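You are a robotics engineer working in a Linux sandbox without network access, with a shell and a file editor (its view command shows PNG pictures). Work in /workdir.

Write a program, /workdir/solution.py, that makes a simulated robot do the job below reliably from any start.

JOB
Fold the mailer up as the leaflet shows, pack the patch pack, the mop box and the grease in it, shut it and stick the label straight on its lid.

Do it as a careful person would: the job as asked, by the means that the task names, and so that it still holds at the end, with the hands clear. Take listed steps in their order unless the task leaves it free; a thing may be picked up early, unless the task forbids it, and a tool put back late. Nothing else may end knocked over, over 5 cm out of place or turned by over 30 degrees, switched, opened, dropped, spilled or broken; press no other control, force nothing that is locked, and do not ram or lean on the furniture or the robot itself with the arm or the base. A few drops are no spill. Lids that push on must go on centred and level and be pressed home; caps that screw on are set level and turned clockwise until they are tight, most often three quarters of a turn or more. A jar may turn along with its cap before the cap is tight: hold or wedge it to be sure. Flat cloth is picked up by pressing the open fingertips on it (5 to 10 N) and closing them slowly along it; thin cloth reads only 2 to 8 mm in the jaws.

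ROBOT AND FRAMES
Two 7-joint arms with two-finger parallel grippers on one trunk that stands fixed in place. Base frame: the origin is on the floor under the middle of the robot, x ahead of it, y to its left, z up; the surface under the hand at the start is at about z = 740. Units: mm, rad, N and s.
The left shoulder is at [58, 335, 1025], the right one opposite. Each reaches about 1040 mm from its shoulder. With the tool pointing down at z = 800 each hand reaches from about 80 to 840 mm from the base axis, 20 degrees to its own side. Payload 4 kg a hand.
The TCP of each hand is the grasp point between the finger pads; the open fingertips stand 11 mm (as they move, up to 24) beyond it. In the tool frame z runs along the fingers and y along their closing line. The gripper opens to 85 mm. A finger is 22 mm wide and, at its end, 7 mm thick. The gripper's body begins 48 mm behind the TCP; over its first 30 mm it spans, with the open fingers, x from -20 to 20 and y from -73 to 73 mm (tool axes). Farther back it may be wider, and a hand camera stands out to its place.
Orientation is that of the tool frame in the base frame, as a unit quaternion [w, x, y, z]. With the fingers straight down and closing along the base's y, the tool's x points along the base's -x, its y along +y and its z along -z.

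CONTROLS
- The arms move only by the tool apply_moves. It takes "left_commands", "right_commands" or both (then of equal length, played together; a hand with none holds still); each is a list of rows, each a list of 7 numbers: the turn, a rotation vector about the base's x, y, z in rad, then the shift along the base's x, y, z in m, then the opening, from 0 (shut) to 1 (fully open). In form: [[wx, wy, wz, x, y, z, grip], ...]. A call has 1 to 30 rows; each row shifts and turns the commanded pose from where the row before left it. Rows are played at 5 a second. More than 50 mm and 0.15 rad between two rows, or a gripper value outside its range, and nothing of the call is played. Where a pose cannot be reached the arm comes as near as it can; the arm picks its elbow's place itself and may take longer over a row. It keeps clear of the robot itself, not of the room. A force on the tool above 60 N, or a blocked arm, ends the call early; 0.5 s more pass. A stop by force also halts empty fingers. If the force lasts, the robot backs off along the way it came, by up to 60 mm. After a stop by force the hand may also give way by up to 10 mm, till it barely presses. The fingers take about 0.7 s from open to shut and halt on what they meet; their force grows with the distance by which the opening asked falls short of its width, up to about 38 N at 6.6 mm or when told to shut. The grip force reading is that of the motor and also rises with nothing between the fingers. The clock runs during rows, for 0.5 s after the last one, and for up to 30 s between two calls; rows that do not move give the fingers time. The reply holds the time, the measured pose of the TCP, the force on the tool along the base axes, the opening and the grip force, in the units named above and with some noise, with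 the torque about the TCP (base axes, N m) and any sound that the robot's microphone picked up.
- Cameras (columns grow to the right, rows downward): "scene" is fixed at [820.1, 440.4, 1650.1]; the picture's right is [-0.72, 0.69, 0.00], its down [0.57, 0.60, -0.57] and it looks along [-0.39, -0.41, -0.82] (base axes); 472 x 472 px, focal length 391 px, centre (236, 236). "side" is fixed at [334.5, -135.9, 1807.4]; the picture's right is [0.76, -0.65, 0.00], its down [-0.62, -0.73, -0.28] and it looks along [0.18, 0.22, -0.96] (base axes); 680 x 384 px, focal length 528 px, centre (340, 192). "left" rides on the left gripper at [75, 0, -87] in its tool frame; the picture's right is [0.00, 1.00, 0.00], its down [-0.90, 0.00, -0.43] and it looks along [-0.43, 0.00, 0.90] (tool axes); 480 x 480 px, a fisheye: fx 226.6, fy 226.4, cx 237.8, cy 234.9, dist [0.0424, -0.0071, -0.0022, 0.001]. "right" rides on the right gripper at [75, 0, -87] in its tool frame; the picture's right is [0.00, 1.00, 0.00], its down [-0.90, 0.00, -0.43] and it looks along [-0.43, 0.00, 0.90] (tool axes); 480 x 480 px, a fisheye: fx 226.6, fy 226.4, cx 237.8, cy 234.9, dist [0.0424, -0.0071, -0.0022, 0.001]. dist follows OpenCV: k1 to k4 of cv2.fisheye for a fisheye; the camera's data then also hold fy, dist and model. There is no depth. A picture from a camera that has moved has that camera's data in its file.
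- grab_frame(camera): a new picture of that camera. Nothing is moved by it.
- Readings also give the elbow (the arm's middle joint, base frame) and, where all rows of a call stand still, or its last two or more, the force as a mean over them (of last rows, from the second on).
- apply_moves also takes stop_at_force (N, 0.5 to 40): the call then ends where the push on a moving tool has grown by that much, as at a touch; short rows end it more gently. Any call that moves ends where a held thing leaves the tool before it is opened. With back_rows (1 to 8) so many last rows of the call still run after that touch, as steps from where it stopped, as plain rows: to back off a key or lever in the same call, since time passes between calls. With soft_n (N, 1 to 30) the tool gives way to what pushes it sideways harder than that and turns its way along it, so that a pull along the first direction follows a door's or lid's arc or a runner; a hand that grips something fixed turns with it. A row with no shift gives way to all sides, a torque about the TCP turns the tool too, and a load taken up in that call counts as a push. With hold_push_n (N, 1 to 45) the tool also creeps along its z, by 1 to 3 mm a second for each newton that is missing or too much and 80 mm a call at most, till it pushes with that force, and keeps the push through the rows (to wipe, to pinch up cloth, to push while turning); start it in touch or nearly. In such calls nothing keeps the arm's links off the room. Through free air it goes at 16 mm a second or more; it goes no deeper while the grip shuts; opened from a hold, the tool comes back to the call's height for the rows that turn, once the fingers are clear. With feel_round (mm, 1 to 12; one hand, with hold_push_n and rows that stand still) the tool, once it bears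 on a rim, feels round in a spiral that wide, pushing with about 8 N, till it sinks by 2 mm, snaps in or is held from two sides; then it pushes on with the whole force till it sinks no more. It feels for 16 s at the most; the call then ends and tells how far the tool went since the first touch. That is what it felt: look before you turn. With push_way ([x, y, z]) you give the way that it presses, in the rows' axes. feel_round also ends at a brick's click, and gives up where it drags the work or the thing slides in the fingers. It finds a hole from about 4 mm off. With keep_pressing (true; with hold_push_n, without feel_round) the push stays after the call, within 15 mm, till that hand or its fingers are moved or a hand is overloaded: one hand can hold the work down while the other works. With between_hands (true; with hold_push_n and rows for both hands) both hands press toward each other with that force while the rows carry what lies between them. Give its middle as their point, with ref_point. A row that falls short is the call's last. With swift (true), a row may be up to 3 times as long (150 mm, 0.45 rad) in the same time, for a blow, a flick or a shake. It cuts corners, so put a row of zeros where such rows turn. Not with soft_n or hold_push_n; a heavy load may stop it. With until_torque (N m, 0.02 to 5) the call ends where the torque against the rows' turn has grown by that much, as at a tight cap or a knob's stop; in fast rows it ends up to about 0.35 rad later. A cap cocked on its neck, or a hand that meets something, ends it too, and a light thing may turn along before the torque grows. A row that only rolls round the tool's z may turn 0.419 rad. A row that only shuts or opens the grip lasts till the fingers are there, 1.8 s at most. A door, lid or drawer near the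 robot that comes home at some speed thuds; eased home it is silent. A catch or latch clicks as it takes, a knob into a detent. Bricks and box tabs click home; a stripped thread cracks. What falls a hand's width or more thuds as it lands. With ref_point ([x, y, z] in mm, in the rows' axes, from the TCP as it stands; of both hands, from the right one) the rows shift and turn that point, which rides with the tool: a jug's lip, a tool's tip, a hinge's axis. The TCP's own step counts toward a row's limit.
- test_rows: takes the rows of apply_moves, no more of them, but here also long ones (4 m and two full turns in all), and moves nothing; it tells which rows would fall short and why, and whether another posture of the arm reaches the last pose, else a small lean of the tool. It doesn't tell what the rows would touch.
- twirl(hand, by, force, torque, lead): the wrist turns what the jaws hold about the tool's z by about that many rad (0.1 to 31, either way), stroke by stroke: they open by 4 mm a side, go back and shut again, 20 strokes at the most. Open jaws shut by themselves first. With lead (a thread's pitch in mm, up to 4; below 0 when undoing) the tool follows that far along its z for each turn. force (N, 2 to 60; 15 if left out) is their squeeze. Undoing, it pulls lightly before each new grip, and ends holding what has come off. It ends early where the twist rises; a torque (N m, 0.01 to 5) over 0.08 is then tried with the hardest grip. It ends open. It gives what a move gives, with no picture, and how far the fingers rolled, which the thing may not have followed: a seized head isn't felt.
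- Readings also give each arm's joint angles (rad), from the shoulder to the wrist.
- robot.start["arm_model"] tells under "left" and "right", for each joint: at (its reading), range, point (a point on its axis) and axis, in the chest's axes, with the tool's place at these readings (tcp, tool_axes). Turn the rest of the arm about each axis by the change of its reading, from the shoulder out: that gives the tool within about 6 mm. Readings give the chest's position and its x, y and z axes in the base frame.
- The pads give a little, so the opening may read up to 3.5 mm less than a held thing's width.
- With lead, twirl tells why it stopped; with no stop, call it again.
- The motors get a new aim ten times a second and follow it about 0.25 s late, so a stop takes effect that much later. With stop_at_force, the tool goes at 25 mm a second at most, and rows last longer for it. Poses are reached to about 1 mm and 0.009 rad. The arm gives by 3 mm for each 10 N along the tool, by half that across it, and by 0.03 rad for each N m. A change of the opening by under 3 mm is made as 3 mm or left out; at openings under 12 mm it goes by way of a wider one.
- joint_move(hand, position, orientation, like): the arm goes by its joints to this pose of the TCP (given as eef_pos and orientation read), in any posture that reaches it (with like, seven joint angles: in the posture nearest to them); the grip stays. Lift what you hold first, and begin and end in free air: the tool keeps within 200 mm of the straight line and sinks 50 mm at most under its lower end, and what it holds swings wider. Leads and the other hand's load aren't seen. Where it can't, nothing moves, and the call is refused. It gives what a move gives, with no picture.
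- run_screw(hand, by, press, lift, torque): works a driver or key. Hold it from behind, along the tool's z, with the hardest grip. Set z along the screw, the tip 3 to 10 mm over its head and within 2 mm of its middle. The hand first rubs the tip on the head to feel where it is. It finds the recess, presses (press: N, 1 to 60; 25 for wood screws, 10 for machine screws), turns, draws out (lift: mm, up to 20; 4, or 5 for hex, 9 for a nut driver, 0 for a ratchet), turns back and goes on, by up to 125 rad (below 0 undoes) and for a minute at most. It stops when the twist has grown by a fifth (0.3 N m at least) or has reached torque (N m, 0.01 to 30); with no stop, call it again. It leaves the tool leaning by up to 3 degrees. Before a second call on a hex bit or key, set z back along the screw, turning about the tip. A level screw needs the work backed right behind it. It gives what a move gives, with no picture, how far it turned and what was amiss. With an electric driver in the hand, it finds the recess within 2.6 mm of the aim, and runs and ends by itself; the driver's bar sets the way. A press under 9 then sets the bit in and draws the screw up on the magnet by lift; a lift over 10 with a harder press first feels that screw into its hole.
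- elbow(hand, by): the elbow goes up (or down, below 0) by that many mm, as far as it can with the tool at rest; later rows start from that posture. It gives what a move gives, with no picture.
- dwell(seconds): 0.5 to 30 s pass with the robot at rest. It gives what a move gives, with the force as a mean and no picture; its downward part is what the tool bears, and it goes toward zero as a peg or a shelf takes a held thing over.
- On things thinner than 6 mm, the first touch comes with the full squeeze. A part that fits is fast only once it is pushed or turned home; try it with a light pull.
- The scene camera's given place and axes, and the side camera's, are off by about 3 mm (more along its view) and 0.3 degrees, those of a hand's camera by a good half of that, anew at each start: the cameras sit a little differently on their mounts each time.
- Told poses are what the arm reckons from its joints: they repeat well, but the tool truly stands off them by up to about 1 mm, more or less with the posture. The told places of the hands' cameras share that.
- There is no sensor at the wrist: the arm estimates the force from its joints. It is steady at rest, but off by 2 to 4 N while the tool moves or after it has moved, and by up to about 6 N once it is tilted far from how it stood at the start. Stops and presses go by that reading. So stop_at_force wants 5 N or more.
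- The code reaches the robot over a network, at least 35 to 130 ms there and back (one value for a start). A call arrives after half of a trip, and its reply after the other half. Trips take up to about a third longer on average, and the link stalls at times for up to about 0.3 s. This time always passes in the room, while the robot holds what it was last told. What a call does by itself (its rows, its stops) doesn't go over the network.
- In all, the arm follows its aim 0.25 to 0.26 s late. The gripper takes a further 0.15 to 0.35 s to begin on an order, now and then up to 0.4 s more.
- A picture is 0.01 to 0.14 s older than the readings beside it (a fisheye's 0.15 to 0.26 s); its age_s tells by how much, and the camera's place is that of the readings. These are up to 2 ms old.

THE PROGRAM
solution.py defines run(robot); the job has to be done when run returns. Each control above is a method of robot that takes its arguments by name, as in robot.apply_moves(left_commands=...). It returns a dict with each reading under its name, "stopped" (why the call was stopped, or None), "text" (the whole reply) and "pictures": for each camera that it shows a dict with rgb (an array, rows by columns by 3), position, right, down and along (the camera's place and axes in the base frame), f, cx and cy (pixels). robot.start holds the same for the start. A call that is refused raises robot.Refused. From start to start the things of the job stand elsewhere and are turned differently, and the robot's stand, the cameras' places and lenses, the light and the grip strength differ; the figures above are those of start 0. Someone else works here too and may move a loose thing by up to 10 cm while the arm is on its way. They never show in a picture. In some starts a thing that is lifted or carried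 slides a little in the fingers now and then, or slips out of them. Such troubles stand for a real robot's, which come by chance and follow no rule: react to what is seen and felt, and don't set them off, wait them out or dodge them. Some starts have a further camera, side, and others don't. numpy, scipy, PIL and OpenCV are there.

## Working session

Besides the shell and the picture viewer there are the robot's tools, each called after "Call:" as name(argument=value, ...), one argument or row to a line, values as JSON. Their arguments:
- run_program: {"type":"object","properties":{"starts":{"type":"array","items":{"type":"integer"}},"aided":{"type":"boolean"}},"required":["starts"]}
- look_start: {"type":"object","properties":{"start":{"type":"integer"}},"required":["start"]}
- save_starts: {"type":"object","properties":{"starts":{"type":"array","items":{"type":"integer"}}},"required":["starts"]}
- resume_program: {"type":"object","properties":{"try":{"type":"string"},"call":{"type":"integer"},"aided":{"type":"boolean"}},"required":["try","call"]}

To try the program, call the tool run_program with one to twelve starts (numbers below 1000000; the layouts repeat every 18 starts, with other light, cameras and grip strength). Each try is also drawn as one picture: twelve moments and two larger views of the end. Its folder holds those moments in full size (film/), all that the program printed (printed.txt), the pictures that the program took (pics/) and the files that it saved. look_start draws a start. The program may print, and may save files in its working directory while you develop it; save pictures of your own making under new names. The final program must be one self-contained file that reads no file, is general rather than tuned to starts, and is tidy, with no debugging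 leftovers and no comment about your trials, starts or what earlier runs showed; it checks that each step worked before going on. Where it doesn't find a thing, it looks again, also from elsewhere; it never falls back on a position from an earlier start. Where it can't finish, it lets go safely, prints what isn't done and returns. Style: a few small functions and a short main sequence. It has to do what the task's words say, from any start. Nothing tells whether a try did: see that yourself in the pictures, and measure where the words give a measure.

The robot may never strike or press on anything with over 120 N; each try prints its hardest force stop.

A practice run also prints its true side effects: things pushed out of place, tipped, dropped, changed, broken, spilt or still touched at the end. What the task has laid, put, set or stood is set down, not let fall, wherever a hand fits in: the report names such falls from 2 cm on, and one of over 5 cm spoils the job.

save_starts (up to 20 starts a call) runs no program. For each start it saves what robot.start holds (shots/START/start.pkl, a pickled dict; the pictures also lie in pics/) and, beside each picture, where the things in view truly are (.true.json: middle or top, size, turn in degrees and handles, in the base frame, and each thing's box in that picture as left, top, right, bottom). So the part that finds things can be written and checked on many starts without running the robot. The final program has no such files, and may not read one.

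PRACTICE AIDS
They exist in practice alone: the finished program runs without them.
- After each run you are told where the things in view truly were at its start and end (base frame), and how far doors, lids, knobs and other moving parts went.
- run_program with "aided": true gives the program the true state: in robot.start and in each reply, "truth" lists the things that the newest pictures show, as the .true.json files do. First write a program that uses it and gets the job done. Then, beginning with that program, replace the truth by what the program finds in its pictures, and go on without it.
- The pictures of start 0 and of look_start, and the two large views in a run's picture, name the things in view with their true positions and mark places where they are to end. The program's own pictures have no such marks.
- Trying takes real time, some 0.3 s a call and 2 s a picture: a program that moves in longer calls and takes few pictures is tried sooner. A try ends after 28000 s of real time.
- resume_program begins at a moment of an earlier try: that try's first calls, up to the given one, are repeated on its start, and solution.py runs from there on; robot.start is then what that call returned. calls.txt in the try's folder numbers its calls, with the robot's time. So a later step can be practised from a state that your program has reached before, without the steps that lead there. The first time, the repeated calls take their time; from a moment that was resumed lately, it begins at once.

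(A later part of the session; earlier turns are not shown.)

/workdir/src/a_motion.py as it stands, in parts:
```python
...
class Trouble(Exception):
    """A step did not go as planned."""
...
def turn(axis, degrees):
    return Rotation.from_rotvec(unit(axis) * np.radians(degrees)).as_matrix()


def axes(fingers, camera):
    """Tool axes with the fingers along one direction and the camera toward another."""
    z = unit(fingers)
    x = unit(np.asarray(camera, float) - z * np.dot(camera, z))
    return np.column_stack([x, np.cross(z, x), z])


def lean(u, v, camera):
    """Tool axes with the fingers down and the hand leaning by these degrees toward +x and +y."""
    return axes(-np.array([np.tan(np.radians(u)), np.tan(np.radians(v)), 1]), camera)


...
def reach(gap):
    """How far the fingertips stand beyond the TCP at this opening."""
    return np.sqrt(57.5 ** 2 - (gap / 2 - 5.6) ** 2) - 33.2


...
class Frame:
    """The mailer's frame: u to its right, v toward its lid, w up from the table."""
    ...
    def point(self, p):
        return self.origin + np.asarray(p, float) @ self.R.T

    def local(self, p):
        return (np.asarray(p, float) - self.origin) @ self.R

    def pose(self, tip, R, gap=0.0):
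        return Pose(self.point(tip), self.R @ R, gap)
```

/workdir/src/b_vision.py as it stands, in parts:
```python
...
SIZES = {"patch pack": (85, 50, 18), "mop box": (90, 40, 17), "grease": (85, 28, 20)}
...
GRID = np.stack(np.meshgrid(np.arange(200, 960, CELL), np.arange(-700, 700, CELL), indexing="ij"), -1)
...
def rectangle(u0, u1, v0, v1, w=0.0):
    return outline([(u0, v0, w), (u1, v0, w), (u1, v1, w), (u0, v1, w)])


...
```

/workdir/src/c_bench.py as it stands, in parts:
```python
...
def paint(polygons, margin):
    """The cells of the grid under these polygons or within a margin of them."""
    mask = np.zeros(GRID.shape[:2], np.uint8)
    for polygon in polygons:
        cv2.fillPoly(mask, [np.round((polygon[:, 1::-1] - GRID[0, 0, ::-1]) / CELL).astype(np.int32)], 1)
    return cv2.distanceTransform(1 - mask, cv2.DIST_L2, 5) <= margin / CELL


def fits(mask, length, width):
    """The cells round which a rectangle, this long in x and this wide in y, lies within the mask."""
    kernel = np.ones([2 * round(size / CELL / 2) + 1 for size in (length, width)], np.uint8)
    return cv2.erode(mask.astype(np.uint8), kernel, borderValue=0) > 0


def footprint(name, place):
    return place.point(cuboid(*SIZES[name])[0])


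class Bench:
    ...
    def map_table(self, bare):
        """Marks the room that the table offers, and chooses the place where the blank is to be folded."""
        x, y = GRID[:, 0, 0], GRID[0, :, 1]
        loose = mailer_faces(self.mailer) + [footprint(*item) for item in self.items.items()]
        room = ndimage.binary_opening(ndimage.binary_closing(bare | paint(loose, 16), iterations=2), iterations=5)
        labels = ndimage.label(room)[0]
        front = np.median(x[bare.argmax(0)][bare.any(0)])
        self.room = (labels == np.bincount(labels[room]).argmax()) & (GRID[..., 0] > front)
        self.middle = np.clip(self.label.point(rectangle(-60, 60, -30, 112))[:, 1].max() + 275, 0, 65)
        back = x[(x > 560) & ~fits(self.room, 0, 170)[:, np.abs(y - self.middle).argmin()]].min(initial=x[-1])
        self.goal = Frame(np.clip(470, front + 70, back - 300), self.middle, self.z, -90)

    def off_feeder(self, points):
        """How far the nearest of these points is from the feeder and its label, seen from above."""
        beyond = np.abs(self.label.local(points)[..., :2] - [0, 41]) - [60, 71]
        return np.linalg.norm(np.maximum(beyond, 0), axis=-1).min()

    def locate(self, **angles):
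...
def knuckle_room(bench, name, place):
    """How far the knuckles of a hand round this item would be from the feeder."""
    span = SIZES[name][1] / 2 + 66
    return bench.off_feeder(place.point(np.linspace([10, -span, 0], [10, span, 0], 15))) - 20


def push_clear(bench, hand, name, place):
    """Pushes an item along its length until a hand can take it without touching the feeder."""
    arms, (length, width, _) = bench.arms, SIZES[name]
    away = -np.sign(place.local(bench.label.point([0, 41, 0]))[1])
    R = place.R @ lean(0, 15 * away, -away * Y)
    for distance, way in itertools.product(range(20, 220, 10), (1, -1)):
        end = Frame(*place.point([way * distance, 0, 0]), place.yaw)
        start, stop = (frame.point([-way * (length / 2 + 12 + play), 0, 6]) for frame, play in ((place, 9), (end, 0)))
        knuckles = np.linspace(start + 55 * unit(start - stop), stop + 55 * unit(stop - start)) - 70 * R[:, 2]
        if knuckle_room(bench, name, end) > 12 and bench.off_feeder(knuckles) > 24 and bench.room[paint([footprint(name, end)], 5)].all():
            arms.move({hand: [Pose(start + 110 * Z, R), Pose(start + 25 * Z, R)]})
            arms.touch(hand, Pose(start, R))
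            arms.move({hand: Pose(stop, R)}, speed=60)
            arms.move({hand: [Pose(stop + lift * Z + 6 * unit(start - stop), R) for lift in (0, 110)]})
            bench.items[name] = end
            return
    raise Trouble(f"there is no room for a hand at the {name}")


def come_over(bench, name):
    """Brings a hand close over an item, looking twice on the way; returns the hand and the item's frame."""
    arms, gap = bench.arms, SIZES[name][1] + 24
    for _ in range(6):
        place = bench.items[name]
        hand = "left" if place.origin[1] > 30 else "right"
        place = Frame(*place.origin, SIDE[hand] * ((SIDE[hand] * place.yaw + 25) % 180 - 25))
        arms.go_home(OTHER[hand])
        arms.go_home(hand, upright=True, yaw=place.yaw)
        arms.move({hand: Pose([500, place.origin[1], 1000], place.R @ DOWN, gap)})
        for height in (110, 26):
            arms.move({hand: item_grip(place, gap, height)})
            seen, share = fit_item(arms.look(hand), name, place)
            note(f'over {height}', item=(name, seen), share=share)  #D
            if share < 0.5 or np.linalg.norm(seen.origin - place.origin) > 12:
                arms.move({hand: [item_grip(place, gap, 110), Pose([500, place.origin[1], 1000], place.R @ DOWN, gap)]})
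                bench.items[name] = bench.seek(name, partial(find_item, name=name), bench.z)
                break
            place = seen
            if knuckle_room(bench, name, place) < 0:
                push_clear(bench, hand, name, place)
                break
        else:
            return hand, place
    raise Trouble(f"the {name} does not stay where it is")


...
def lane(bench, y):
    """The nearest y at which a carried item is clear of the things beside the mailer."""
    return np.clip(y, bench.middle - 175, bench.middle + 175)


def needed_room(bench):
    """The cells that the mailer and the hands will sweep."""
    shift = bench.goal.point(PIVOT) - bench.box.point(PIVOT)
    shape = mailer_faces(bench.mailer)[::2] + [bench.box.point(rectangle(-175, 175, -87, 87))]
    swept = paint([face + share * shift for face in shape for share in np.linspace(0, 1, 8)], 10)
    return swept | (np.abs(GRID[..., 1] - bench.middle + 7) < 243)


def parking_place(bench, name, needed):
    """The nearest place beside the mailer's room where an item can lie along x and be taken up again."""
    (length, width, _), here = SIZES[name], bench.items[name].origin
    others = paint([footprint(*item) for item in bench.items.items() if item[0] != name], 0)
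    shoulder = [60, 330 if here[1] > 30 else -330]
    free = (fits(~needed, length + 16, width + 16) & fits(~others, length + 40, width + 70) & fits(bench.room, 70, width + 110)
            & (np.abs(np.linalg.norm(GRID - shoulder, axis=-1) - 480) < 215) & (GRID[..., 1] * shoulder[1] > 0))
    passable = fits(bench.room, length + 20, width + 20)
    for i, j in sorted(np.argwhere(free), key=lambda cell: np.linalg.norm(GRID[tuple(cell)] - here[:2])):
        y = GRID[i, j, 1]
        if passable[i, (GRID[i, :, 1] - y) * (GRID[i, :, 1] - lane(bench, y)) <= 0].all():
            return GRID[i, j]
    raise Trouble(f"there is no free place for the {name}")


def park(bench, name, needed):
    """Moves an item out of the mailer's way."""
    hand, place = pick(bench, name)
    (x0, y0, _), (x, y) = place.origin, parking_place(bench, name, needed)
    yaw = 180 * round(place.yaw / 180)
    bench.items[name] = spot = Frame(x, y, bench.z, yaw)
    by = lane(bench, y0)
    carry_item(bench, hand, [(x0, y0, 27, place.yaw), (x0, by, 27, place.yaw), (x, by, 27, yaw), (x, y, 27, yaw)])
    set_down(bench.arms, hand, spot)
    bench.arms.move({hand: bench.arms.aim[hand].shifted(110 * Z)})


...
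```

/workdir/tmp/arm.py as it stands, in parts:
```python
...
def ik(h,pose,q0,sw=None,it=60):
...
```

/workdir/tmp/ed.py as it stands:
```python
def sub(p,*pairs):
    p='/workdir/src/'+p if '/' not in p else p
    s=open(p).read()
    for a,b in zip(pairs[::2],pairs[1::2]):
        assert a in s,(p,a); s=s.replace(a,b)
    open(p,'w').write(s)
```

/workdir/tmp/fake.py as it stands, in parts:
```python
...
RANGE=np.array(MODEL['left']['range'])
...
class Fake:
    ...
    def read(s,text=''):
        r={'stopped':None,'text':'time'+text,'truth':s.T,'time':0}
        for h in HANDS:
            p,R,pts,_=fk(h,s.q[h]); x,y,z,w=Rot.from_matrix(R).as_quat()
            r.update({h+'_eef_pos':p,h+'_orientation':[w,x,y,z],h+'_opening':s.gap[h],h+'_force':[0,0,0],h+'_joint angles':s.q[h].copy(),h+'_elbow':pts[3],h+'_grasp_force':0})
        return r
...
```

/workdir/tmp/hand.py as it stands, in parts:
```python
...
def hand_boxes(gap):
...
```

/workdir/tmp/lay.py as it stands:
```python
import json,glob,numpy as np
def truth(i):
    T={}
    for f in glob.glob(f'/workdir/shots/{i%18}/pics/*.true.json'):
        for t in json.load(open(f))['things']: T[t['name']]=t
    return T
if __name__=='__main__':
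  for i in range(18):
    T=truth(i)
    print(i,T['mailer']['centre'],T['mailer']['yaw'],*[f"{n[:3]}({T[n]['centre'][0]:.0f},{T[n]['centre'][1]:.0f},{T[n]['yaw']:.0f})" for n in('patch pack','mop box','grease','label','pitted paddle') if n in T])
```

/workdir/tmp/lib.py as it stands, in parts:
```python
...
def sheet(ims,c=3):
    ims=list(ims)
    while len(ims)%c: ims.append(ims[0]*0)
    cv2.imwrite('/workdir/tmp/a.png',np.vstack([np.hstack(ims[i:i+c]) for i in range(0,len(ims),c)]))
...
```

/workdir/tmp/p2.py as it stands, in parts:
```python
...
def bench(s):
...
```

View /workdir/tmp/a.png

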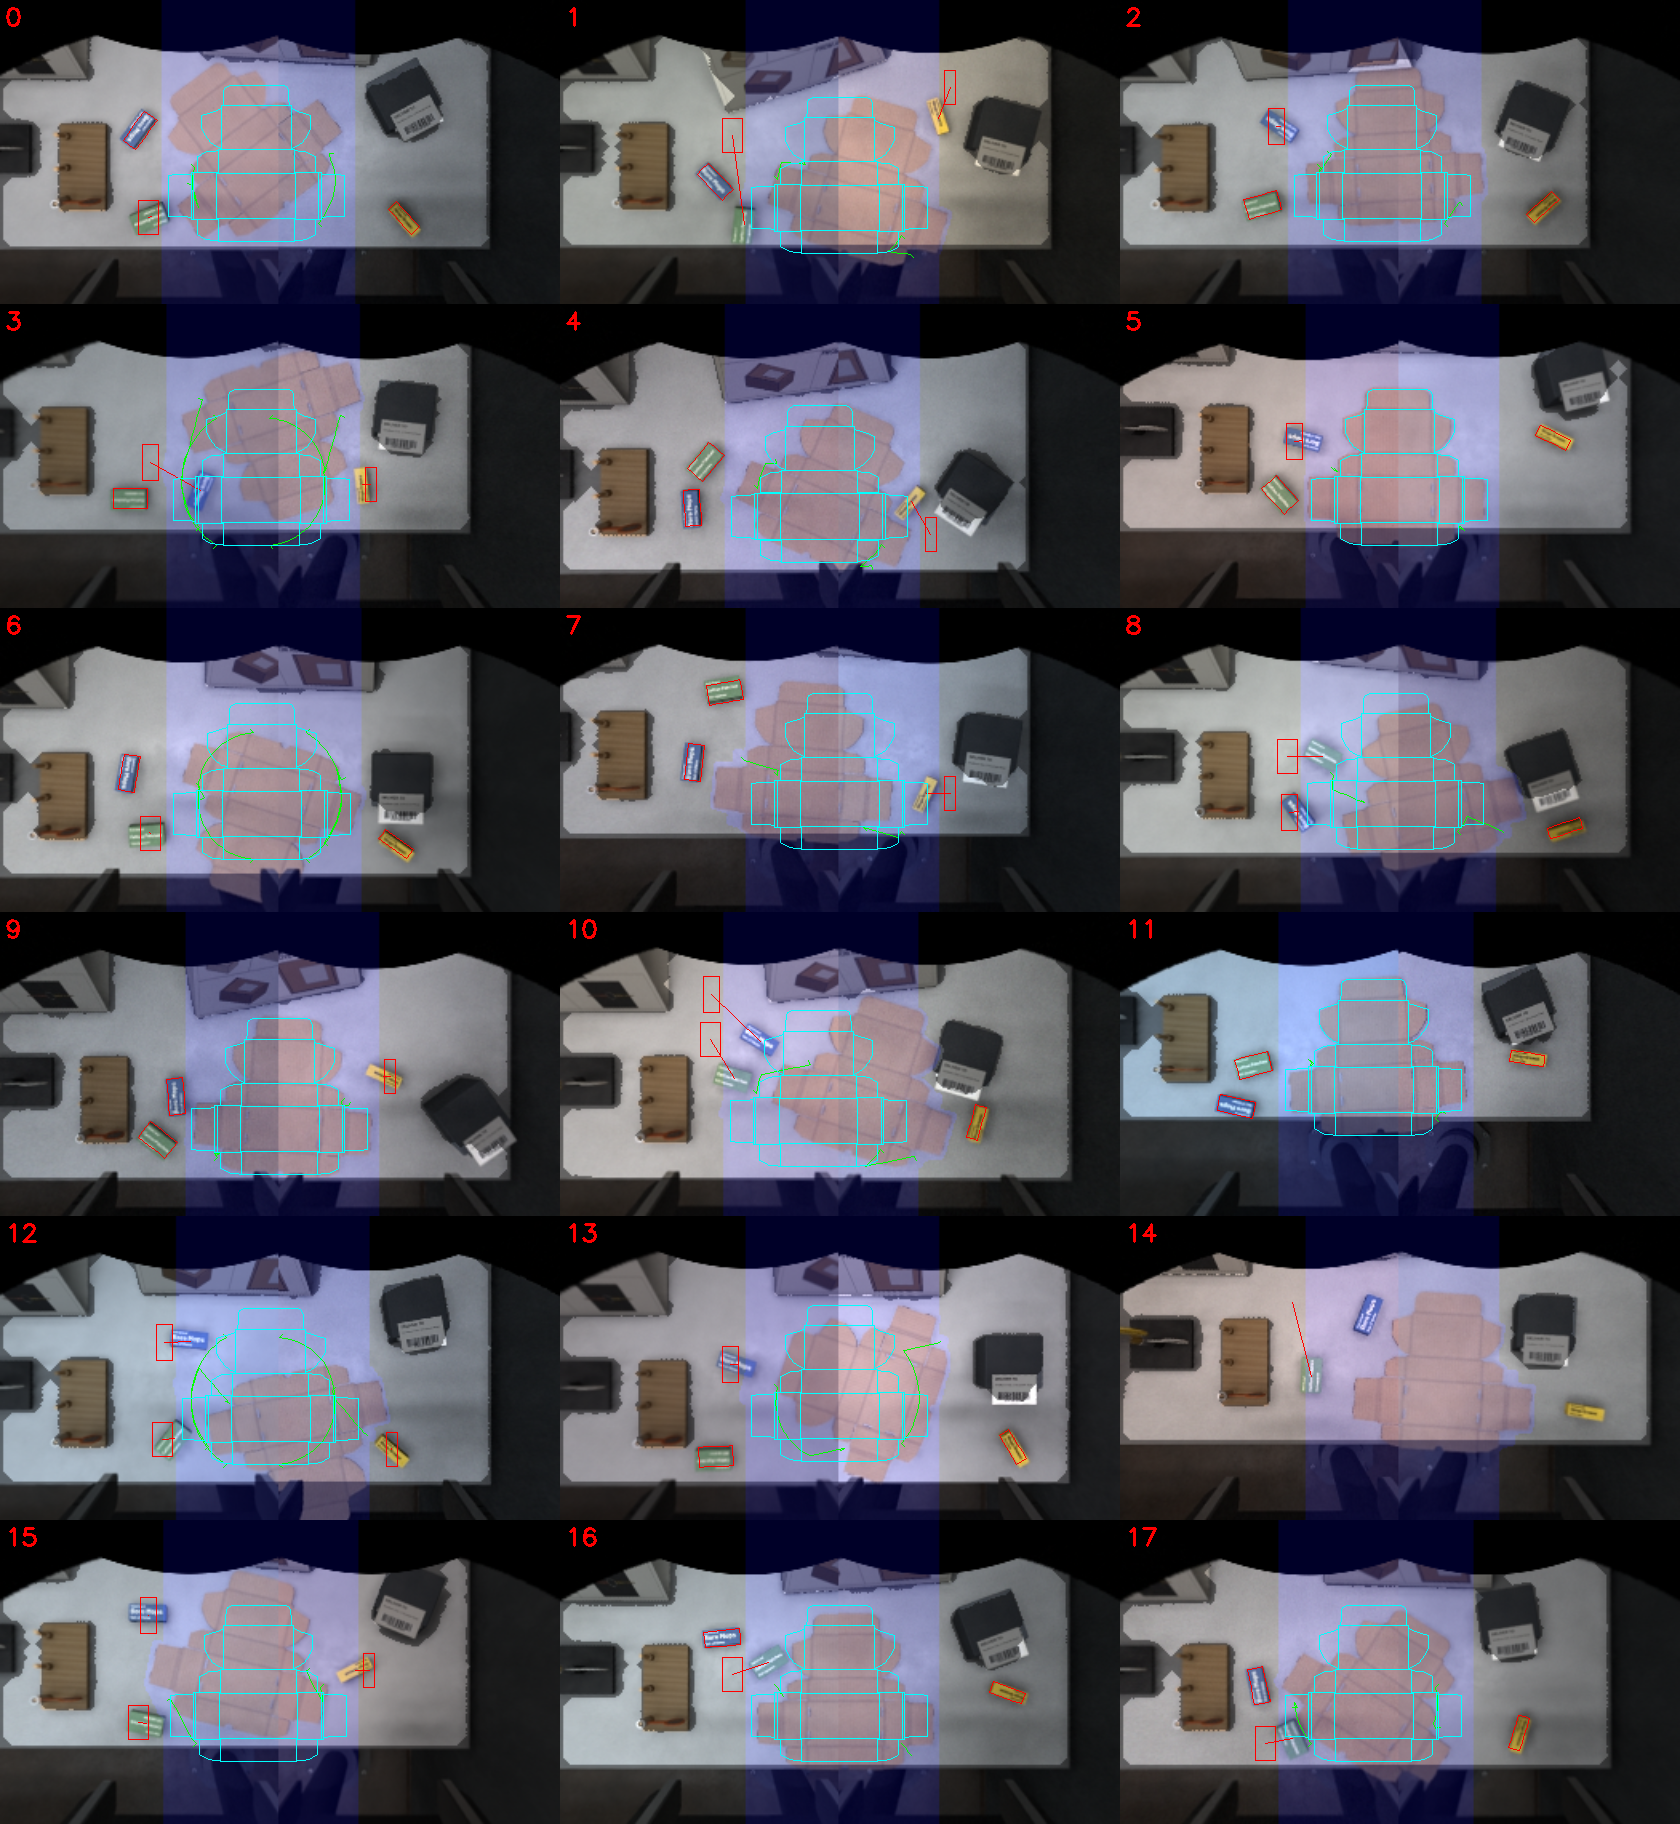

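```bash
cd /workdir; ls start0/pics shots/7/pics; cat tmp/l1.py tmp/l2.py; cat tmp/arm.py | head -60; cat tmp/hand.py | head -40
```

```text
shots/7/pics:
000_left.json
000_left.png
000_left.true.json
000_right.json
000_right.png
000_right.true.json
000_scene.json
000_scene.png
000_scene.true.json
000_side.json
000_side.png
000_side.true.json

start0/pics:
000_left.json
000_left.png
000_right.json
000_right.png
000_scene.json
000_scene.png
000_side.json
000_side.png
def main(S):
    S.n=213; A=Arms(S)
    if globals().get('HOME'): A.go_home('left'); A.go_home('right')
    def note(tag,cam):
        for c in cam.split(): S.grab_frame(camera=c)
        t=S.truth['label']; p=A.measured('left')
        print(f'[{S.n}]',tag,t['centre'],t['size'],t['yaw'],t['tilt'],t['foot_top_z'],'tip',V(p.tip),'f',V(A.force('left')),A.reading['left_opening'],A.reading['left_grasp_force'])
    S.grab_frame(camera='right')
    t=S.truth['label']; L=Frame(*t['centre'][:2],815.6,t['yaw'])
    R=axes([0,0.1,-1],X)
    A.move({'right':Pose([590,-350,915],R,85)})
    note('above','right')
    A.move({'left':[label_grip(L,24,back=200).shifted(90*Z),label_grip(L,24,back=50).shifted(20*Z),label_grip(L,24,back=40)]})
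    note('before','left')
    A.move({'left':label_grip(L,24)},speed=50)
    note('round','left right')
    A.move({'left':[label_grip(L,0)]*4}); A.wait()
    note('pinched','left right')
    for i,d in enumerate(([0,-3,8],[0,-5,10],[0,-10,10],[0,-25,0],[0,-30,20])):
        A.move({'left':A.aim['left'].shifted(L.R@d)},speed=25)
        note(f'peel {i}','left right')
def main(S):
    global note
    S.n=240; A=Arms(S); A.aim['left'].gap=0
    W=Frame(544,64,740,-91)
    def note(tag,cam):
        for c in cam.split(): S.grab_frame(camera=c)
        t=S.truth['label']; p=A.measured('left'); m=S.truth.get('mailer lid')
        print(f'[{S.n}]',tag,V(W.local(t['centre'])),t['size'],t['yaw'],t['tilt'],t['foot_top_z'],'tip',V(W.local(p.tip)),'f',V(A.force('left')),A.reading['left_opening'],'box',m['centre'],m['axis'],'lid',S.truth.get('mailer lid',{}).get('now'))
    L=Frame(*W.point([27,0,58.6]),W.yaw)
    A.move({'left':A.aim['left'].shifted(40*Z)})
    A.move({'left':label_grip(L,0,36,20,100)})
    A.move({'right':[L.pose([200,0,130],lean(12,0,Y),30),L.pose([110,0,70],lean(12,0,-X),30)]})
    lay_label(A,L)
    A.move({'right':L.pose([50,0,25],lean(12,0,-X),30)})
    R=lean(12,0,-X)
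    A.move({'right':[against(L,[30,0,h],Z,R,30) for h in(14,4)]},speed=100); A.press('right',10)
    note('pressed','right left')
    A.move({'left':[A.aim['left'].shifted(0,8)]*4}); A.wait()
    note('opened','right left')
    for i in range(3):
        A.move({'left':A.aim['left'].shifted(L.R@[-12,0,2])},speed=25)
        note(f'back {i}','right left')
    A.move({'left':A.aim['left'].shifted(L.R@[-60,0,20])})
    A.release('right',14*Z)
    note('free','right left')
    for u in (8,-14,-34): dab(A,L,u)
    A.move({'right':L.pose([110,0,70],lean(12,0,-X),30)})
    note('done','right left')
import sys; sys.path.insert(0,'/workdir/src'); sys.path.insert(0,'/workdir/tmp')
import numpy as np, pickle
from scipy.spatial.transform import Rotation as Rot
from a_motion import *
from hand import *
MODEL=pickle.load(open('/workdir/shots/5/start.pkl','rb'))['arm_model']
CH=np.array([0,0,1024.8])
def fk(h,q):
    m=MODEL[h]; R=np.eye(3); t=np.zeros(3); pts=[]; ax=[]
    for i in range(7):
        p=np.array(m['point'][i]); a=np.array(m['axis'][i]); pts.append(R@p+t+CH); ax.append(R@a)
        Ri=Rot.from_rotvec(a/np.linalg.norm(a)*(q[i]-m['at'][i])).as_matrix()
        t=t+R@(p-Ri@p); R=R@Ri
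    return R@np.array(m['tcp'])+t+CH, R@np.array(m['tool_axes']).T, np.array(pts), np.array(ax)
def swivel(h,pts):
    S,E,W=pts[1],pts[3],pts[5]; d=unit(W-S); up=unit(Z-d*d[2]); out=np.cross(up,d)*(1 if h=='left' else -1); e=E-S
    return np.degrees(np.arctan2(e@out,e@up))
def ik(h,pose,q0,sw=None,it=60):
    q=np.array(q0,float)
    for _ in range(it):
        p,R,pts,ax=fk(h,q)
        e=np.r_[(pose.tcp-p)/300,Rot.from_matrix(pose.R@R.T).as_rotvec()]
        J=np.vstack([np.cross(ax,p-pts).T/300,ax.T])
        if sw is not None:
            s0=swivel(h,pts); g=[(swivel(h,fk(h,q+1e-4*np.eye(7)[i])[2])-s0)/1e-4 if i<4 else 0 for i in range(7)]
            J=np.vstack([J,np.radians(g)]); e=np.r_[e,np.radians(sw-s0)]
        if np.abs(e).max()<2e-4: break
        dq=J.T@np.linalg.solve(J@J.T+1e-4*np.eye(len(e)),e); q+=dq*min(1,.3/np.abs(dq).max())
    return q,np.abs(e).max()
def segdist(a,b,c,d):
    s=np.linspace(0,1,25)[:,None]; P=a+s*(b-a); Q=c+s*(d-c); return np.linalg.norm(P[:,None]-Q[None],axis=2).min()
def chain(h,q):
    p,R,pts,ax=fk(h,q); return [pts[1],pts[3],pts[5],p-R[:,2]*90]
def armdist(ql,qr):
    a,b=chain('left',ql),chain('right',qr)
    return min((segdist(a[i],a[i+1],b[j],b[j+1]),'UFH'[i]+'UFH'[j]) for i in range(3) for j in range(3))
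if __name__=='__main__':
    np.set_printoptions(precision=2,suppress=True,linewidth=200)
    for n,name,r in pickle.load(open(sys.argv[1]+'/log.pkl','rb')):
        if len(sys.argv)>2 and str(n) not in sys.argv[2:]: continue
        s=f'{n:3d} '
        for h in HANDS:
            q=r[h+'_joint angles']; p,R,pts,ax=fk(h,q)
            s+=f"{np.array(q)} sw{swivel(h,pts):4.0f} d{np.linalg.norm(pts[5]-pts[1]):4.0f} Ey{pts[3][1]:5.0f} | "
        d=armdist(r['left_joint angles'],r['right_joint angles']); print(s,f'{d[0]:.0f}{d[1]}')
import numpy as np
def bar(p,q,r,hx):
    "box around a link in the tool's y-z plane"
    p,q=np.array(p,float),np.array(q,float); d=q-p; L=np.linalg.norm(d); d/=L
    R=np.array([[1,0,0],[0,d[1],d[0]],[0,-d[0],d[1]]])
    return np.array([0,*(p+q)/2]),R,np.array([hx,r,L/2+r*.8])
def box(lo,hi): lo,hi=np.array(lo,float),np.array(hi,float); return (lo+hi)/2,np.eye(3),(hi-lo)/2
def hand_boxes(gap):
    "name -> (centre, R, half) in the TCP frame"
    B={}; z0=-138.4
    s=(gap/2-5.6)/57.5; a=np.arcsin(s); da=np.radians(40.06)-a
    J=np.array([13.2+57.5*s,60.9+57.5*np.cos(a)+z0]); K=J+[18,-6.5]
    Dv=np.array([30.6,54.9+z0]); C=Dv+[31.5*np.cos(da)+4.1*np.sin(da),31.5*np.sin(da)-4.1*np.cos(da)]
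    tip=J[1]+44.5
    for n,m in(('+',1),('-',-1)):
        f=lambda p:(m*p[0],p[1])
        y0,y1=sorted((m*gap/2,m*(gap/2+7.3)))
        B['pad'+n]=box([-11,y0,tip-37.5],[11,y1,tip])
        y0,y1=sorted((m*gap/2,m*(gap/2+12.5))); B['heel'+n]=box([-9,y0,tip-42],[9,y1,tip-7])
        B['follower'+n]=bar(f(J),f(K),6,13.5)
        B['spring'+n]=bar(f((13.2,60.9+z0)),f(J),5.5,19.5)
        B['coupler'+n]=bar(f(C),f(K),5.5,13.5)
        B['driver'+n]=bar(f(Dv),f(C),7,12)
    B['palm']=box([-20,-42,-100],[20,42,-66])
    B['body']=box([-37,-38,-150],[37,38,-88])
    B['wrist']=box([-39,-39,-360],[39,39,-150])
    B['camera']=box([62,-16,-120],[102,16,-82])
    B['bracket']=box([35,-6,-128],[75,6,-102])
    B['block']=box([-53,-20,-122],[-35,20,-85])
    B['vision']=box([40,-46,-165],[88,46,-138])
    return B
CORN=np.array([[i,j,k] for i in(-1,1) for j in(-1,1) for k in(-1,1)])
EDGES=[(a,b) for a in range(8) for b in range(a) if bin(a^b).count('1')==1]
def corners(b): return b[0]+(CORN*b[2])@b[1].T
```

```bash
cd /workdir/tmp; cat > k3.py <<'E'
from lib import *
from hand import *
def cloud(gap,zmax):
    P=[]
    g=np.array(list(itertools.product(np.linspace(-1,1,5),np.linspace(-1,1,5),np.linspace(-1,1,15))))
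    for n,(c,R,h) in hand_boxes(gap).items(): P.append(c+(g*h)@R.T)
    P=np.vstack(P); P[:,2]=reach(gap)-P[:,2]+4
    return P[P[:,2]<zmax]
for gap in(40,52,64,74): c=cloud(gap,79); print(gap,np.abs(c[:,:2]).max(0))
for i in range(18):
    T=truth(i); L=Frame(*T['label']['centre'],T['label']['yaw']); g=T['grease']; out=[]
    for u in(10,-10,25,-25):
        P=Frame(*g['centre'][:2],740,g['yaw']); c=cloud(52,79); p=L.local(P.point(c+[u,0,0]))[:,:2]
        d1=np.linalg.norm(np.maximum(np.abs(p-[0,53])-[60,59],0),axis=1).min(); d2=np.linalg.norm(np.maximum(np.abs(p)-[45,30],0),axis=1).min()
        out.append((round(d1),round(d2)))
    print(i,out,L.local(g['centre'])[:2],(g['yaw']-L.yaw)%180)
print([ (k,v) for k,v in truth(7).items() if 'feed' in k or k=='label'])
E
python3 k3.py
```

```text
40 [19.5 58.4]
52 [19.5 62. ]
64 [19.5 65.4]
74 [19.5 69.2]
0 [(176, 153), (157, 134), (191, 167), (142, 120)] [-119.1 -200.6] 104.0
1 [(20, 56), (30, 75), (11, 41), (39, 89)] [-144.4   59.7] 123.0
2 [(90, 69), (73, 55), (104, 81), (61, 47)] [ 115.9 -126.8] 64.0
3 [(76, 52), (95, 71), (61, 37), (110, 86)] [ -71.  -119.5] 103.0
4 [(28, 8), (48, 26), (13, 0), (63, 41)] [-95.  -59.3] 83.0
5 [(18, 0), (5, 0), (28, 4), (0, 0)] [-55.5 -73.8] 140.0
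6 [(51, 27), (39, 15), (59, 35), (31, 7)] [   1.9 -110. ] 146.0
7 [(58, 42), (78, 61), (43, 29), (93, 76)] [-116.7  -81.3] 74.0
8 [(50, 26), (50, 26), (50, 26), (50, 26)] [  20.5 -118.1] 0.0
9 [(108, 187), (88, 167), (123, 202), (73, 152)] [-94.7 227. ] 119.0
10 [(56, 32), (76, 52), (41, 17), (91, 67)] [ 82.2 -90.9] 91.0
11 [(5, 0), (0, 0), (12, 0), (0, 0)] [-11.5 -66.3] 150.0
12 [(208, 184), (193, 170), (220, 196), (181, 160)] [ -97.9 -255.9] 129.0
13 [(114, 95), (95, 76), (128, 109), (81, 61)] [  33. -152.] 121.0
14 [(95, 92), (80, 74), (107, 107), (71, 61)] [ 122.3 -135.8] 173.0
15 [(95, 80), (76, 61), (109, 94), (63, 47)] [ -51.3 -137.2] 49.0
16 [(39, 15), (52, 28), (29, 5), (61, 38)] [   5.6 -107.4] 140.0
17 [(176, 153), (158, 134), (190, 167), (145, 121)] [  -7.3 -212.5] 64.0
[('label', {'name': 'label', 'centre': [557.0, -344.0, 816.0], 'size': [90.0, 60.0, 0.0], 'yaw': -99.0, 'tilt': 0, 'foot_top_z': [815.0, 816.0], 'box': [-22, 228, 2, 255]}), ('label feeder', {'name': 'label feeder', 'centre': [610.0, -353.0, 777.0], 'size': [120.0, 118.0, 75.0], 'yaw': -99.0, 'tilt': 0, 'foot_top_z': [740.0, 815.0], 'box': [-20, 228, 32, 285]})]
```

```bash
cd /workdir/tmp; python3 - <<'E'
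from ed import sub
sub('c_bench.py',
'''        self.middle = np.clip(self.label.point(rectangle(-60, 60, -30, 112))[:, 1].max() + 275, 0, 65)
''','''        feeder, edge = self.label.point(rectangle(-60, 60, -30, 112))[:, 1].max(), GRID[self.room][:, 1].min()
        self.middle = np.clip(max(feeder + 275, edge + 525), 0, 65)
''',
'''        beyond = np.abs(self.label.local(points)[..., :2] - [0, 41]) - [60, 71]
        return np.linalg.norm(np.maximum(beyond, 0), axis=-1).min()
''','''        beyond = np.abs(self.label.local(points)[..., None, :2] - [(0, 0), (0, 53)]) - [(45, 30), (60, 59)]
        return np.linalg.norm(np.maximum(beyond, 0), axis=-1).min()
''',
'''    span = SIZES[name][1] / 2 + 66
    return bench.off_feeder(place.point(np.linspace([10, -span, 0], [10, span, 0], 15))) - 20
''','''    span = SIZES[name][1] / 2 + 48
    return bench.off_feeder(place.point(rectangle(-4, 24, -span, span)))
''',
'''    R = place.R @ lean(0, 15 * away, -away * Y)
    for distance, way in itertools.product(range(20, 220, 10), (1, -1)):
''','''    for tilt, distance, way in itertools.product((0, 15), range(20, 220, 10), (1, -1)):
        R = place.R @ lean(0, tilt * away, -away * Y)
''',
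'knuckle_room(bench, name, end) > 12 and bench.off_feeder(knuckles) > 24','knuckle_room(bench, name, end) > 20 and bench.off_feeder(knuckles) > 25',
'knuckle_room(bench, name, place) < 0','knuckle_room(bench, name, place) < 7',
'''        y = GRID[i, j, 1]
        if passable[i, (GRID[i, :, 1] - y) * (GRID[i, :, 1] - lane(bench, y)) <= 0].all():
            return GRID[i, j]
''','''        x, y = GRID[i, j]
        way = (GRID[i, :, 1] - y) * (GRID[i, :, 1] - lane(bench, y)) <= 0
        if passable[i, way].all() and min(knuckle_room(bench, name, Frame(x, y, bench.z, yaw)) for yaw in (0, 180)) > 15:
            return x, y
''')
E
python3 p2.py 1 4 5 7 11 14 16| sed 's/ [lr]lim=((0.[01][0-9]*), [46])//g'; cat > d1.py <<'E'
from p2 import *
V,F,A,B=bench(32); n=needed_room(B); name='mop box'; length,width,_=SIZES[name]
B.items['patch pack']=Frame(744,268,740,0)
others=paint([footprint(*i) for i in B.items.items() if i[0]!=name],0)
ms=[fits(~n,length+16,width+16),fits(~others,length+40,width+70),fits(B.room,70,width+110),np.abs(np.linalg.norm(GRID-[60,330],axis=-1)-480)<215]
sheet([np.dstack([m,B.room,B.room]).astype(np.uint8)[::-1,::-1]*200 for m in ms],4)
E
python3 d1.py
```

```text
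1 [440.   1.] edge-524.0 |park pat [620. 272.] |park gre [ 740. -276.] |fold |er llim=((0.06), 7) llim=((0.07), 7) llim=((0.12), 7) wall=-434.94 wall=-427.59 wall=-410.21 wall=-413.67 wall=-416.68 wall=-401.69 |el |sl |sr |pack pat |pack mop |pack gre wall=-411.02 wall=-420.25 wall=-423.54 |tuck wall=-408.24 |wl wall=-408.24 |wr wall=-449.95 wall=-434.93 wall=-402.24 |shut
4 [428.  61.] edge-464.0 |park pat [564. 336.] |park gre [ 388. -220.] |fold |er llim=((0.01), 7) ljump=-0.65 llim=((0.01), 7) llim=((0.05), 7) |el |sl |sr |pack pat |pack mop |pack gre |tuck |wl |wr |shut
5 [470.   0.] edge-568.0 |park mop [616. 264.] |fold |er wall=-435.94 wall=-428.59 wall=-411.21 wall=-414.67 wall=-417.68 wall=-402.69 |el |sl |sr |pack pat |pack mop |pack gre wall=-400.41 wall=-446.13 wall=-444.27 wall=-437.11 wall=-437.21 wall=-438.7 wall=-438.5 wall=-438.45 wall=-437.1 |pushed [-30.7 -62.9   0. ] |tuck wall=-409.24 |wl wall=-409.24 |wr wall=-450.95 wall=-435.93 wall=-403.24 |shut
7 [470.  53.] edge-472.0 |park pat [748. 324.] |park gre [ 496. -224.] |fold |er llim=((0.09), 7) llim=((0.09), 7) llim=((0.14), 7) |el |sl |sr |pack pat |pack mop |pack gre |tuck |wl |wr |shut
11 [514.  65.] edge-472.0 |fold |er |el |sl |sr |pack pat |pack mop |pack gre wall=-407.66 wall=-412.62 wall=-412.87 wall=-413.57 wall=-413.48 wall=-413.46 wall=-411.93 |pushed [-12.5 -79.    0. ] |tuck |wl |wr |shut
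14 [470.   0.] edge-624.0 |park pat [744. 268.] |TROUBLE there is no free place for the mop box
16 [470.   0.] edge-568.0 |park pat [572. 268.] |fold |er wall=-435.94 wall=-428.59 wall=-411.21 wall=-414.67 wall=-417.68 wall=-402.69 |el |sl |sr |pack pat |pack mop |pack gre wall=-419.2 wall=-416.81 wall=-423.64 wall=-424.07 wall=-425.3 wall=-425.14 wall=-425.11 wall=-422.48 |tuck wall=-409.24 |wl wall=-409.24 |wr wall=-450.95 wall=-435.93 wall=-403.24 |shut
```

View /workdir/tmp/a.png

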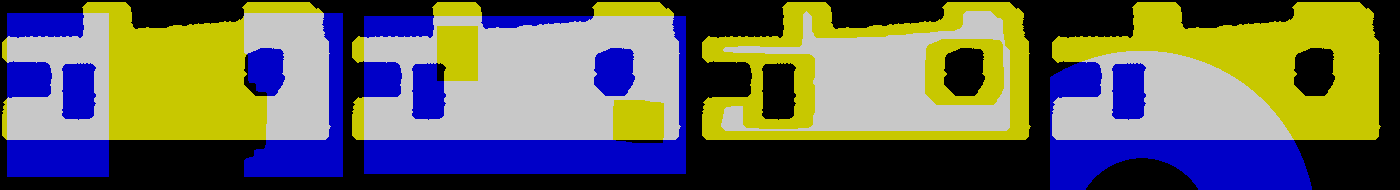

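```bash
cd /workdir/tmp; python3 - <<'E'
from ed import sub
s=open('/workdir/src/c_bench.py').read()
a=s.index('def parking_place'); b=s.index('def park(')
s=s[:a]+'''def parking_place(bench, name, needed):
    """The nearest place beside the mailer's room where an item can lie along x and be taken up again."""
    (length, width, _), here = SIZES[name], bench.items[name].origin
    others = paint([footprint(*item) for item in bench.items.items() if item[0] != name], 0)
    shoulder = [60, 330 if here[1] > 30 else -330]
    free = (fits(~needed, length + 16, width + 16) & fits(~others, length + 40, width + 70)
            & (np.abs(np.linalg.norm(GRID - shoulder, axis=-1) - 480) < 215) & (GRID[..., 1] * shoulder[1] > 0))
    passable = fits(bench.room, length + 20, width + 20)
    for margin in (110, 50):
        for i, j in sorted(np.argwhere(free & fits(bench.room, 70, width + margin)), key=lambda cell: np.linalg.norm(GRID[tuple(cell)] - here[:2])):
            x, y = GRID[i, j]
            way = (GRID[i, :, 1] - y) * (GRID[i, :, 1] - lane(bench, y)) <= 0
            if passable[i, way].all() and min(knuckle_room(bench, name, Frame(x, y, bench.z, yaw)) for yaw in (0, 180)) > 15:
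                return x, y
    raise Trouble(f"there is no free place for the {name}")


'''+s[b:]
open('/workdir/src/c_bench.py','w').write(s)
E
python3 p2.py 14| sed 's/ [lr]lim=((0.[01][0-9]*), [46])//g'; cat > k4.py <<'E'
from fake import *
import lib
from lay import truth
np.set_printoptions(precision=2,suppress=True,linewidth=200)
print(RANGE.T)
def lg(L,pitch,off,cam,u=0,w=0,v=0): return L.pose([u-24,-20+v,w],turn(Y,pitch)@turn(Z,off)@axes(X,cam*Y),0)
rng=np.random.default_rng(0)
for i in (9,0,4,5):
    t=truth(i)['label']; L=Frame(*t['centre'],t['yaw']); print(i,t['centre'],t['yaw'])
    for cam in(1,-1):
      for sw in(0,30,60,90):
        S={}
        for k in range(14):
            q,e=ik('left',lg(L,22,5,cam),rng.uniform(RANGE[:,0],RANGE[:,1])*.7,sw,100)
            q=(q+np.pi)%(2*np.pi)-np.pi
            if e<1e-3 and (q>RANGE[:,0]).all() and (q<RANGE[:,1]).all(): S[tuple(np.round(q,1))]=q
        print('  ',cam,sw,*S.values())
E
python3 k4.py
```

```text
14 [470.   0.] edge-624.0 |park pat [744. 268.] |park mop [632. 264.] |fold |er wall=-435.94 wall=-428.59 wall=-411.21 wall=-414.67 wall=-417.68 wall=-402.69 |el |sl |sr |pack pat |pack mop |pack gre wall=-456.19 wall=-453.73 wall=-446.32 wall=-446.34 wall=-446.33 wall=-446.34 wall=-446.34 wall=-446.34 |tuck wall=-409.24 |wl wall=-409.24 |wr wall=-450.95 wall=-435.93 wall=-403.24 |shut
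[[-3.05 -2.2  -3.05  0.03 -3.05 -2.04 -3.05]
 [ 3.05  2.2   3.05  2.53  3.05  2.04  3.05]]
9 [421.0, -470.0, 816.0] -54.0
   1 0 [1.36 1.16 0.02 1.34 2.34 0.66 2.07] [ 1.36  1.16  0.02  1.34 -0.8  -0.66 -1.07]
   1 30 [ 1.08  1.25 -0.53  1.32  2.44  0.91  2.45] [-2.12 -1.24  2.59  1.35  2.49  0.91  2.44] [-2.12 -1.24  2.6   1.36 -0.65 -0.91 -0.7 ] [ 1.08  1.25 -0.53  1.33 -0.7  -0.91 -0.69]
   1 60 [ 0.89  1.45 -1.02  1.32 -0.5  -1.12 -0.34] [-2.31 -1.44  2.11  1.36  2.67  1.12  2.8 ] [-2.31 -1.44  2.11  1.36 -0.47 -1.12 -0.35] [ 0.89  1.45 -1.03  1.31  2.64  1.12  2.8 ]
   1 90 [ 0.82  1.71 -1.48  1.31 -0.25 -1.27  0.02] [-2.38 -1.71  1.67  1.37 -0.25 -1.27  0.02]
   -1 0 [ 1.36  1.16  0.02  1.34 -0.8  -0.66  2.07] [ 1.36  1.16  0.02  1.34  2.34  0.66 -1.07]
   -1 30 [-2.12 -1.24  2.6   1.36 -0.65 -0.91  2.44] [-2.11 -1.24  2.59  1.35  2.49  0.91 -0.7 ] [ 1.08  1.25 -0.53  1.33 -0.7  -0.91  2.45] [ 1.08  1.25 -0.53  1.32  2.44  0.91 -0.69]
   -1 60 [-2.31 -1.44  2.11  1.36 -0.47 -1.12  2.8 ] [ 0.89  1.45 -1.02  1.32 -0.5  -1.12  2.8 ] [ 0.89  1.45 -1.03  1.31  2.64  1.12 -0.34] [-2.31 -1.44  2.11  1.36  2.67  1.12 -0.34]
   -1 90 [ 0.82  1.71 -1.48  1.31  2.89  1.27  0.02] [-2.38 -1.71  1.67  1.37  2.9   1.27  0.02]
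0 [647.0, -322.0, 816.0] -62.0
   1 0 [ 0.79  1.12  0.02  1.47 -2.81  0.66  1.4 ] [ 0.79  1.12  0.02  1.47  0.33 -0.66 -1.74]
   1 30 [ 0.48  1.21 -0.54  1.45  0.12 -0.57 -1.06] [-2.71 -1.21  2.59  1.48 -2.97  0.57  2.07] [ 0.48  1.21 -0.54  1.45 -3.03  0.57  2.08] [-2.71 -1.21  2.59  1.48  0.17 -0.57 -1.08]
   1 60 [ 0.28  1.43 -1.03  1.44 -0.16 -0.58 -0.32] [ 0.28  1.43 -1.03  1.44  2.98  0.58  2.82] [-2.92 -1.43  2.11  1.49 -0.13 -0.58 -0.33] [-2.92 -1.43  2.11  1.49  3.01  0.58  2.81]
   1 90 [ 0.19  1.71 -1.47  1.44  2.81  0.69 -2.82] [-3.   -1.71  1.68  1.5  -0.33 -0.69  0.32] [ 0.19  1.71 -1.47  1.44 -0.33 -0.69  0.32] [-3.   -1.71  1.68  1.5   2.81  0.69 -2.82]
   -1 0 [ 0.79  1.12  0.02  1.47 -2.81  0.66 -1.74] [ 0.79  1.12  0.02  1.47  0.33 -0.66  1.4 ]
   -1 30 [ 0.48  1.21 -0.54  1.45 -3.03  0.57 -1.06] [-2.71 -1.21  2.59  1.48  0.17 -0.57  2.06] [-2.71 -1.21  2.59  1.48 -2.97  0.57 -1.08] [ 0.48  1.21 -0.54  1.45  0.12 -0.57  2.08]
   -1 60 [ 0.28  1.43 -1.03  1.44 -0.16 -0.58  2.82] [-2.92 -1.43  2.11  1.49  3.01  0.58 -0.33] [ 0.28  1.43 -1.03  1.44  2.98  0.58 -0.32] [-2.92 -1.43  2.11  1.49 -0.13 -0.58  2.81]
   -1 90 [ 0.19  1.71 -1.47  1.44  2.81  0.69  0.32] [-3.   -1.71  1.68  1.5  -0.33 -0.69 -2.82] [ 0.19  1.71 -1.47  1.44 -0.33 -0.69 -2.82] [-3.   -1.71  1.68  1.5   2.81  0.69  0.33]
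4 [463.0, -292.0, 816.0] -123.0
   1 0 [ 0.54  1.25  0.02  1.08 -1.33  1.29  0.75] [ 0.54  1.25  0.02  1.07  1.81 -1.29 -2.39]
   1 30 [-2.88 -1.32  2.6   1.09 -0.81  1.03  0.61] [ 0.31  1.32 -0.52  1.06  2.3  -1.02 -2.55] [-2.88 -1.32  2.6   1.09  2.34 -1.03 -2.54] [ 0.31  1.32 -0.51  1.06 -0.84  1.02  0.6 ]
   1 60 [ 0.16  1.49 -1.02  1.05 -0.22  0.87  0.28] [-3.04 -1.48  2.11  1.1   2.95 -0.87 -2.86] [ 0.16  1.49 -1.02  1.05  2.93 -0.87 -2.86] [-3.04 -1.49  2.11  1.1  -0.2   0.87  0.29]
   1 90 [ 0.1   1.71 -1.5   1.05 -2.67 -0.9   3.03] [ 0.1   1.71 -1.5   1.05  0.47  0.9  -0.11]
   -1 0 [ 0.54  1.25  0.02  1.08 -1.33  1.29 -2.39] [ 0.54  1.25  0.02  1.07  1.81 -1.29  0.75]
   -1 30 [-2.88 -1.32  2.6   1.09 -0.81  1.03 -2.53] [ 0.31  1.32 -0.51  1.06 -0.84  1.02 -2.54] [ 0.31  1.32 -0.52  1.06  2.3  -1.02  0.6 ] [-2.88 -1.32  2.6   1.09  2.34 -1.03  0.61]
   -1 60 [-3.04 -1.48  2.11  1.1   2.95 -0.87  0.29] [-3.04 -1.49  2.11  1.1  -0.2   0.87 -2.85] [ 0.16  1.49 -1.02  1.05 -0.22  0.87 -2.86] [ 0.16  1.49 -1.02  1.05  2.93 -0.87  0.28]
   -1 90 [ 0.1   1.71 -1.5   1.05 -2.67 -0.9  -0.11] [ 0.1   1.71 -1.5   1.05  0.47  0.9   3.03]
5 [710.0, -419.0, 816.0] -76.0
   1 0 [ 0.71  1.38  0.03  0.74 -1.79  0.52  0.48] [ 0.71  1.38  0.03  0.74  1.35 -0.52 -2.67]
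   1 30 [ 0.55  1.43 -0.5   0.72 -1.31  0.3   0.47] [-2.64 -1.43  2.61  0.75  1.87 -0.31 -2.66] [ 0.55  1.43 -0.5   0.72  1.84 -0.3  -2.68]
   1 60 [-2.75 -1.55  2.11  0.76 -0.15  0.15 -0.19] [ 0.45  1.55 -1.01  0.71  3.02 -0.15  2.9 ] [ 0.45  1.55 -1.01  0.71 -0.13  0.15 -0.23] [-2.75 -1.55  2.11  0.76  3.01 -0.15  2.94]
   1 90 [ 0.41  1.7  -1.52  0.71  1.24  0.27 -1.13] [ 0.41  1.7  -1.52  0.71 -1.89 -0.27  2.01] [-2.79 -1.7   1.63  0.76  1.25  0.27 -1.13] [-2.79 -1.7   1.62  0.77 -1.89 -0.27  2.  ]
   -1 0 [ 0.71  1.38  0.03  0.74 -1.79  0.52 -2.67]
   -1 30 [-2.64 -1.43  2.61  0.75 -1.28  0.31 -2.65] [ 0.55  1.43 -0.5   0.72 -1.31  0.3  -2.67] [ 0.55  1.43 -0.5   0.72  1.84 -0.3   0.46] [-2.64 -1.43  2.61  0.75  1.87 -0.31  0.48]
   -1 60 [ 0.45  1.55 -1.01  0.71 -0.13  0.15  2.91] [-2.75 -1.55  2.11  0.76  3.01 -0.15 -0.2 ] [ 0.45  1.55 -1.01  0.71  3.02 -0.15 -0.24] [-2.75 -1.55  2.11  0.76 -0.15  0.15  2.95] [ 0.45  1.55 -1.01  0.71 -0.13  0.15  2.91]
   -1 90 [ 0.41  1.7  -1.52  0.71  1.24  0.27  2.01] [ 0.41  1.7  -1.52  0.71 -1.89 -0.27 -1.14] [-2.79 -1.7   1.62  0.77 -1.89 -0.27 -1.14] [-2.79 -1.7   1.63  0.76  1.25  0.27  2.01]
```

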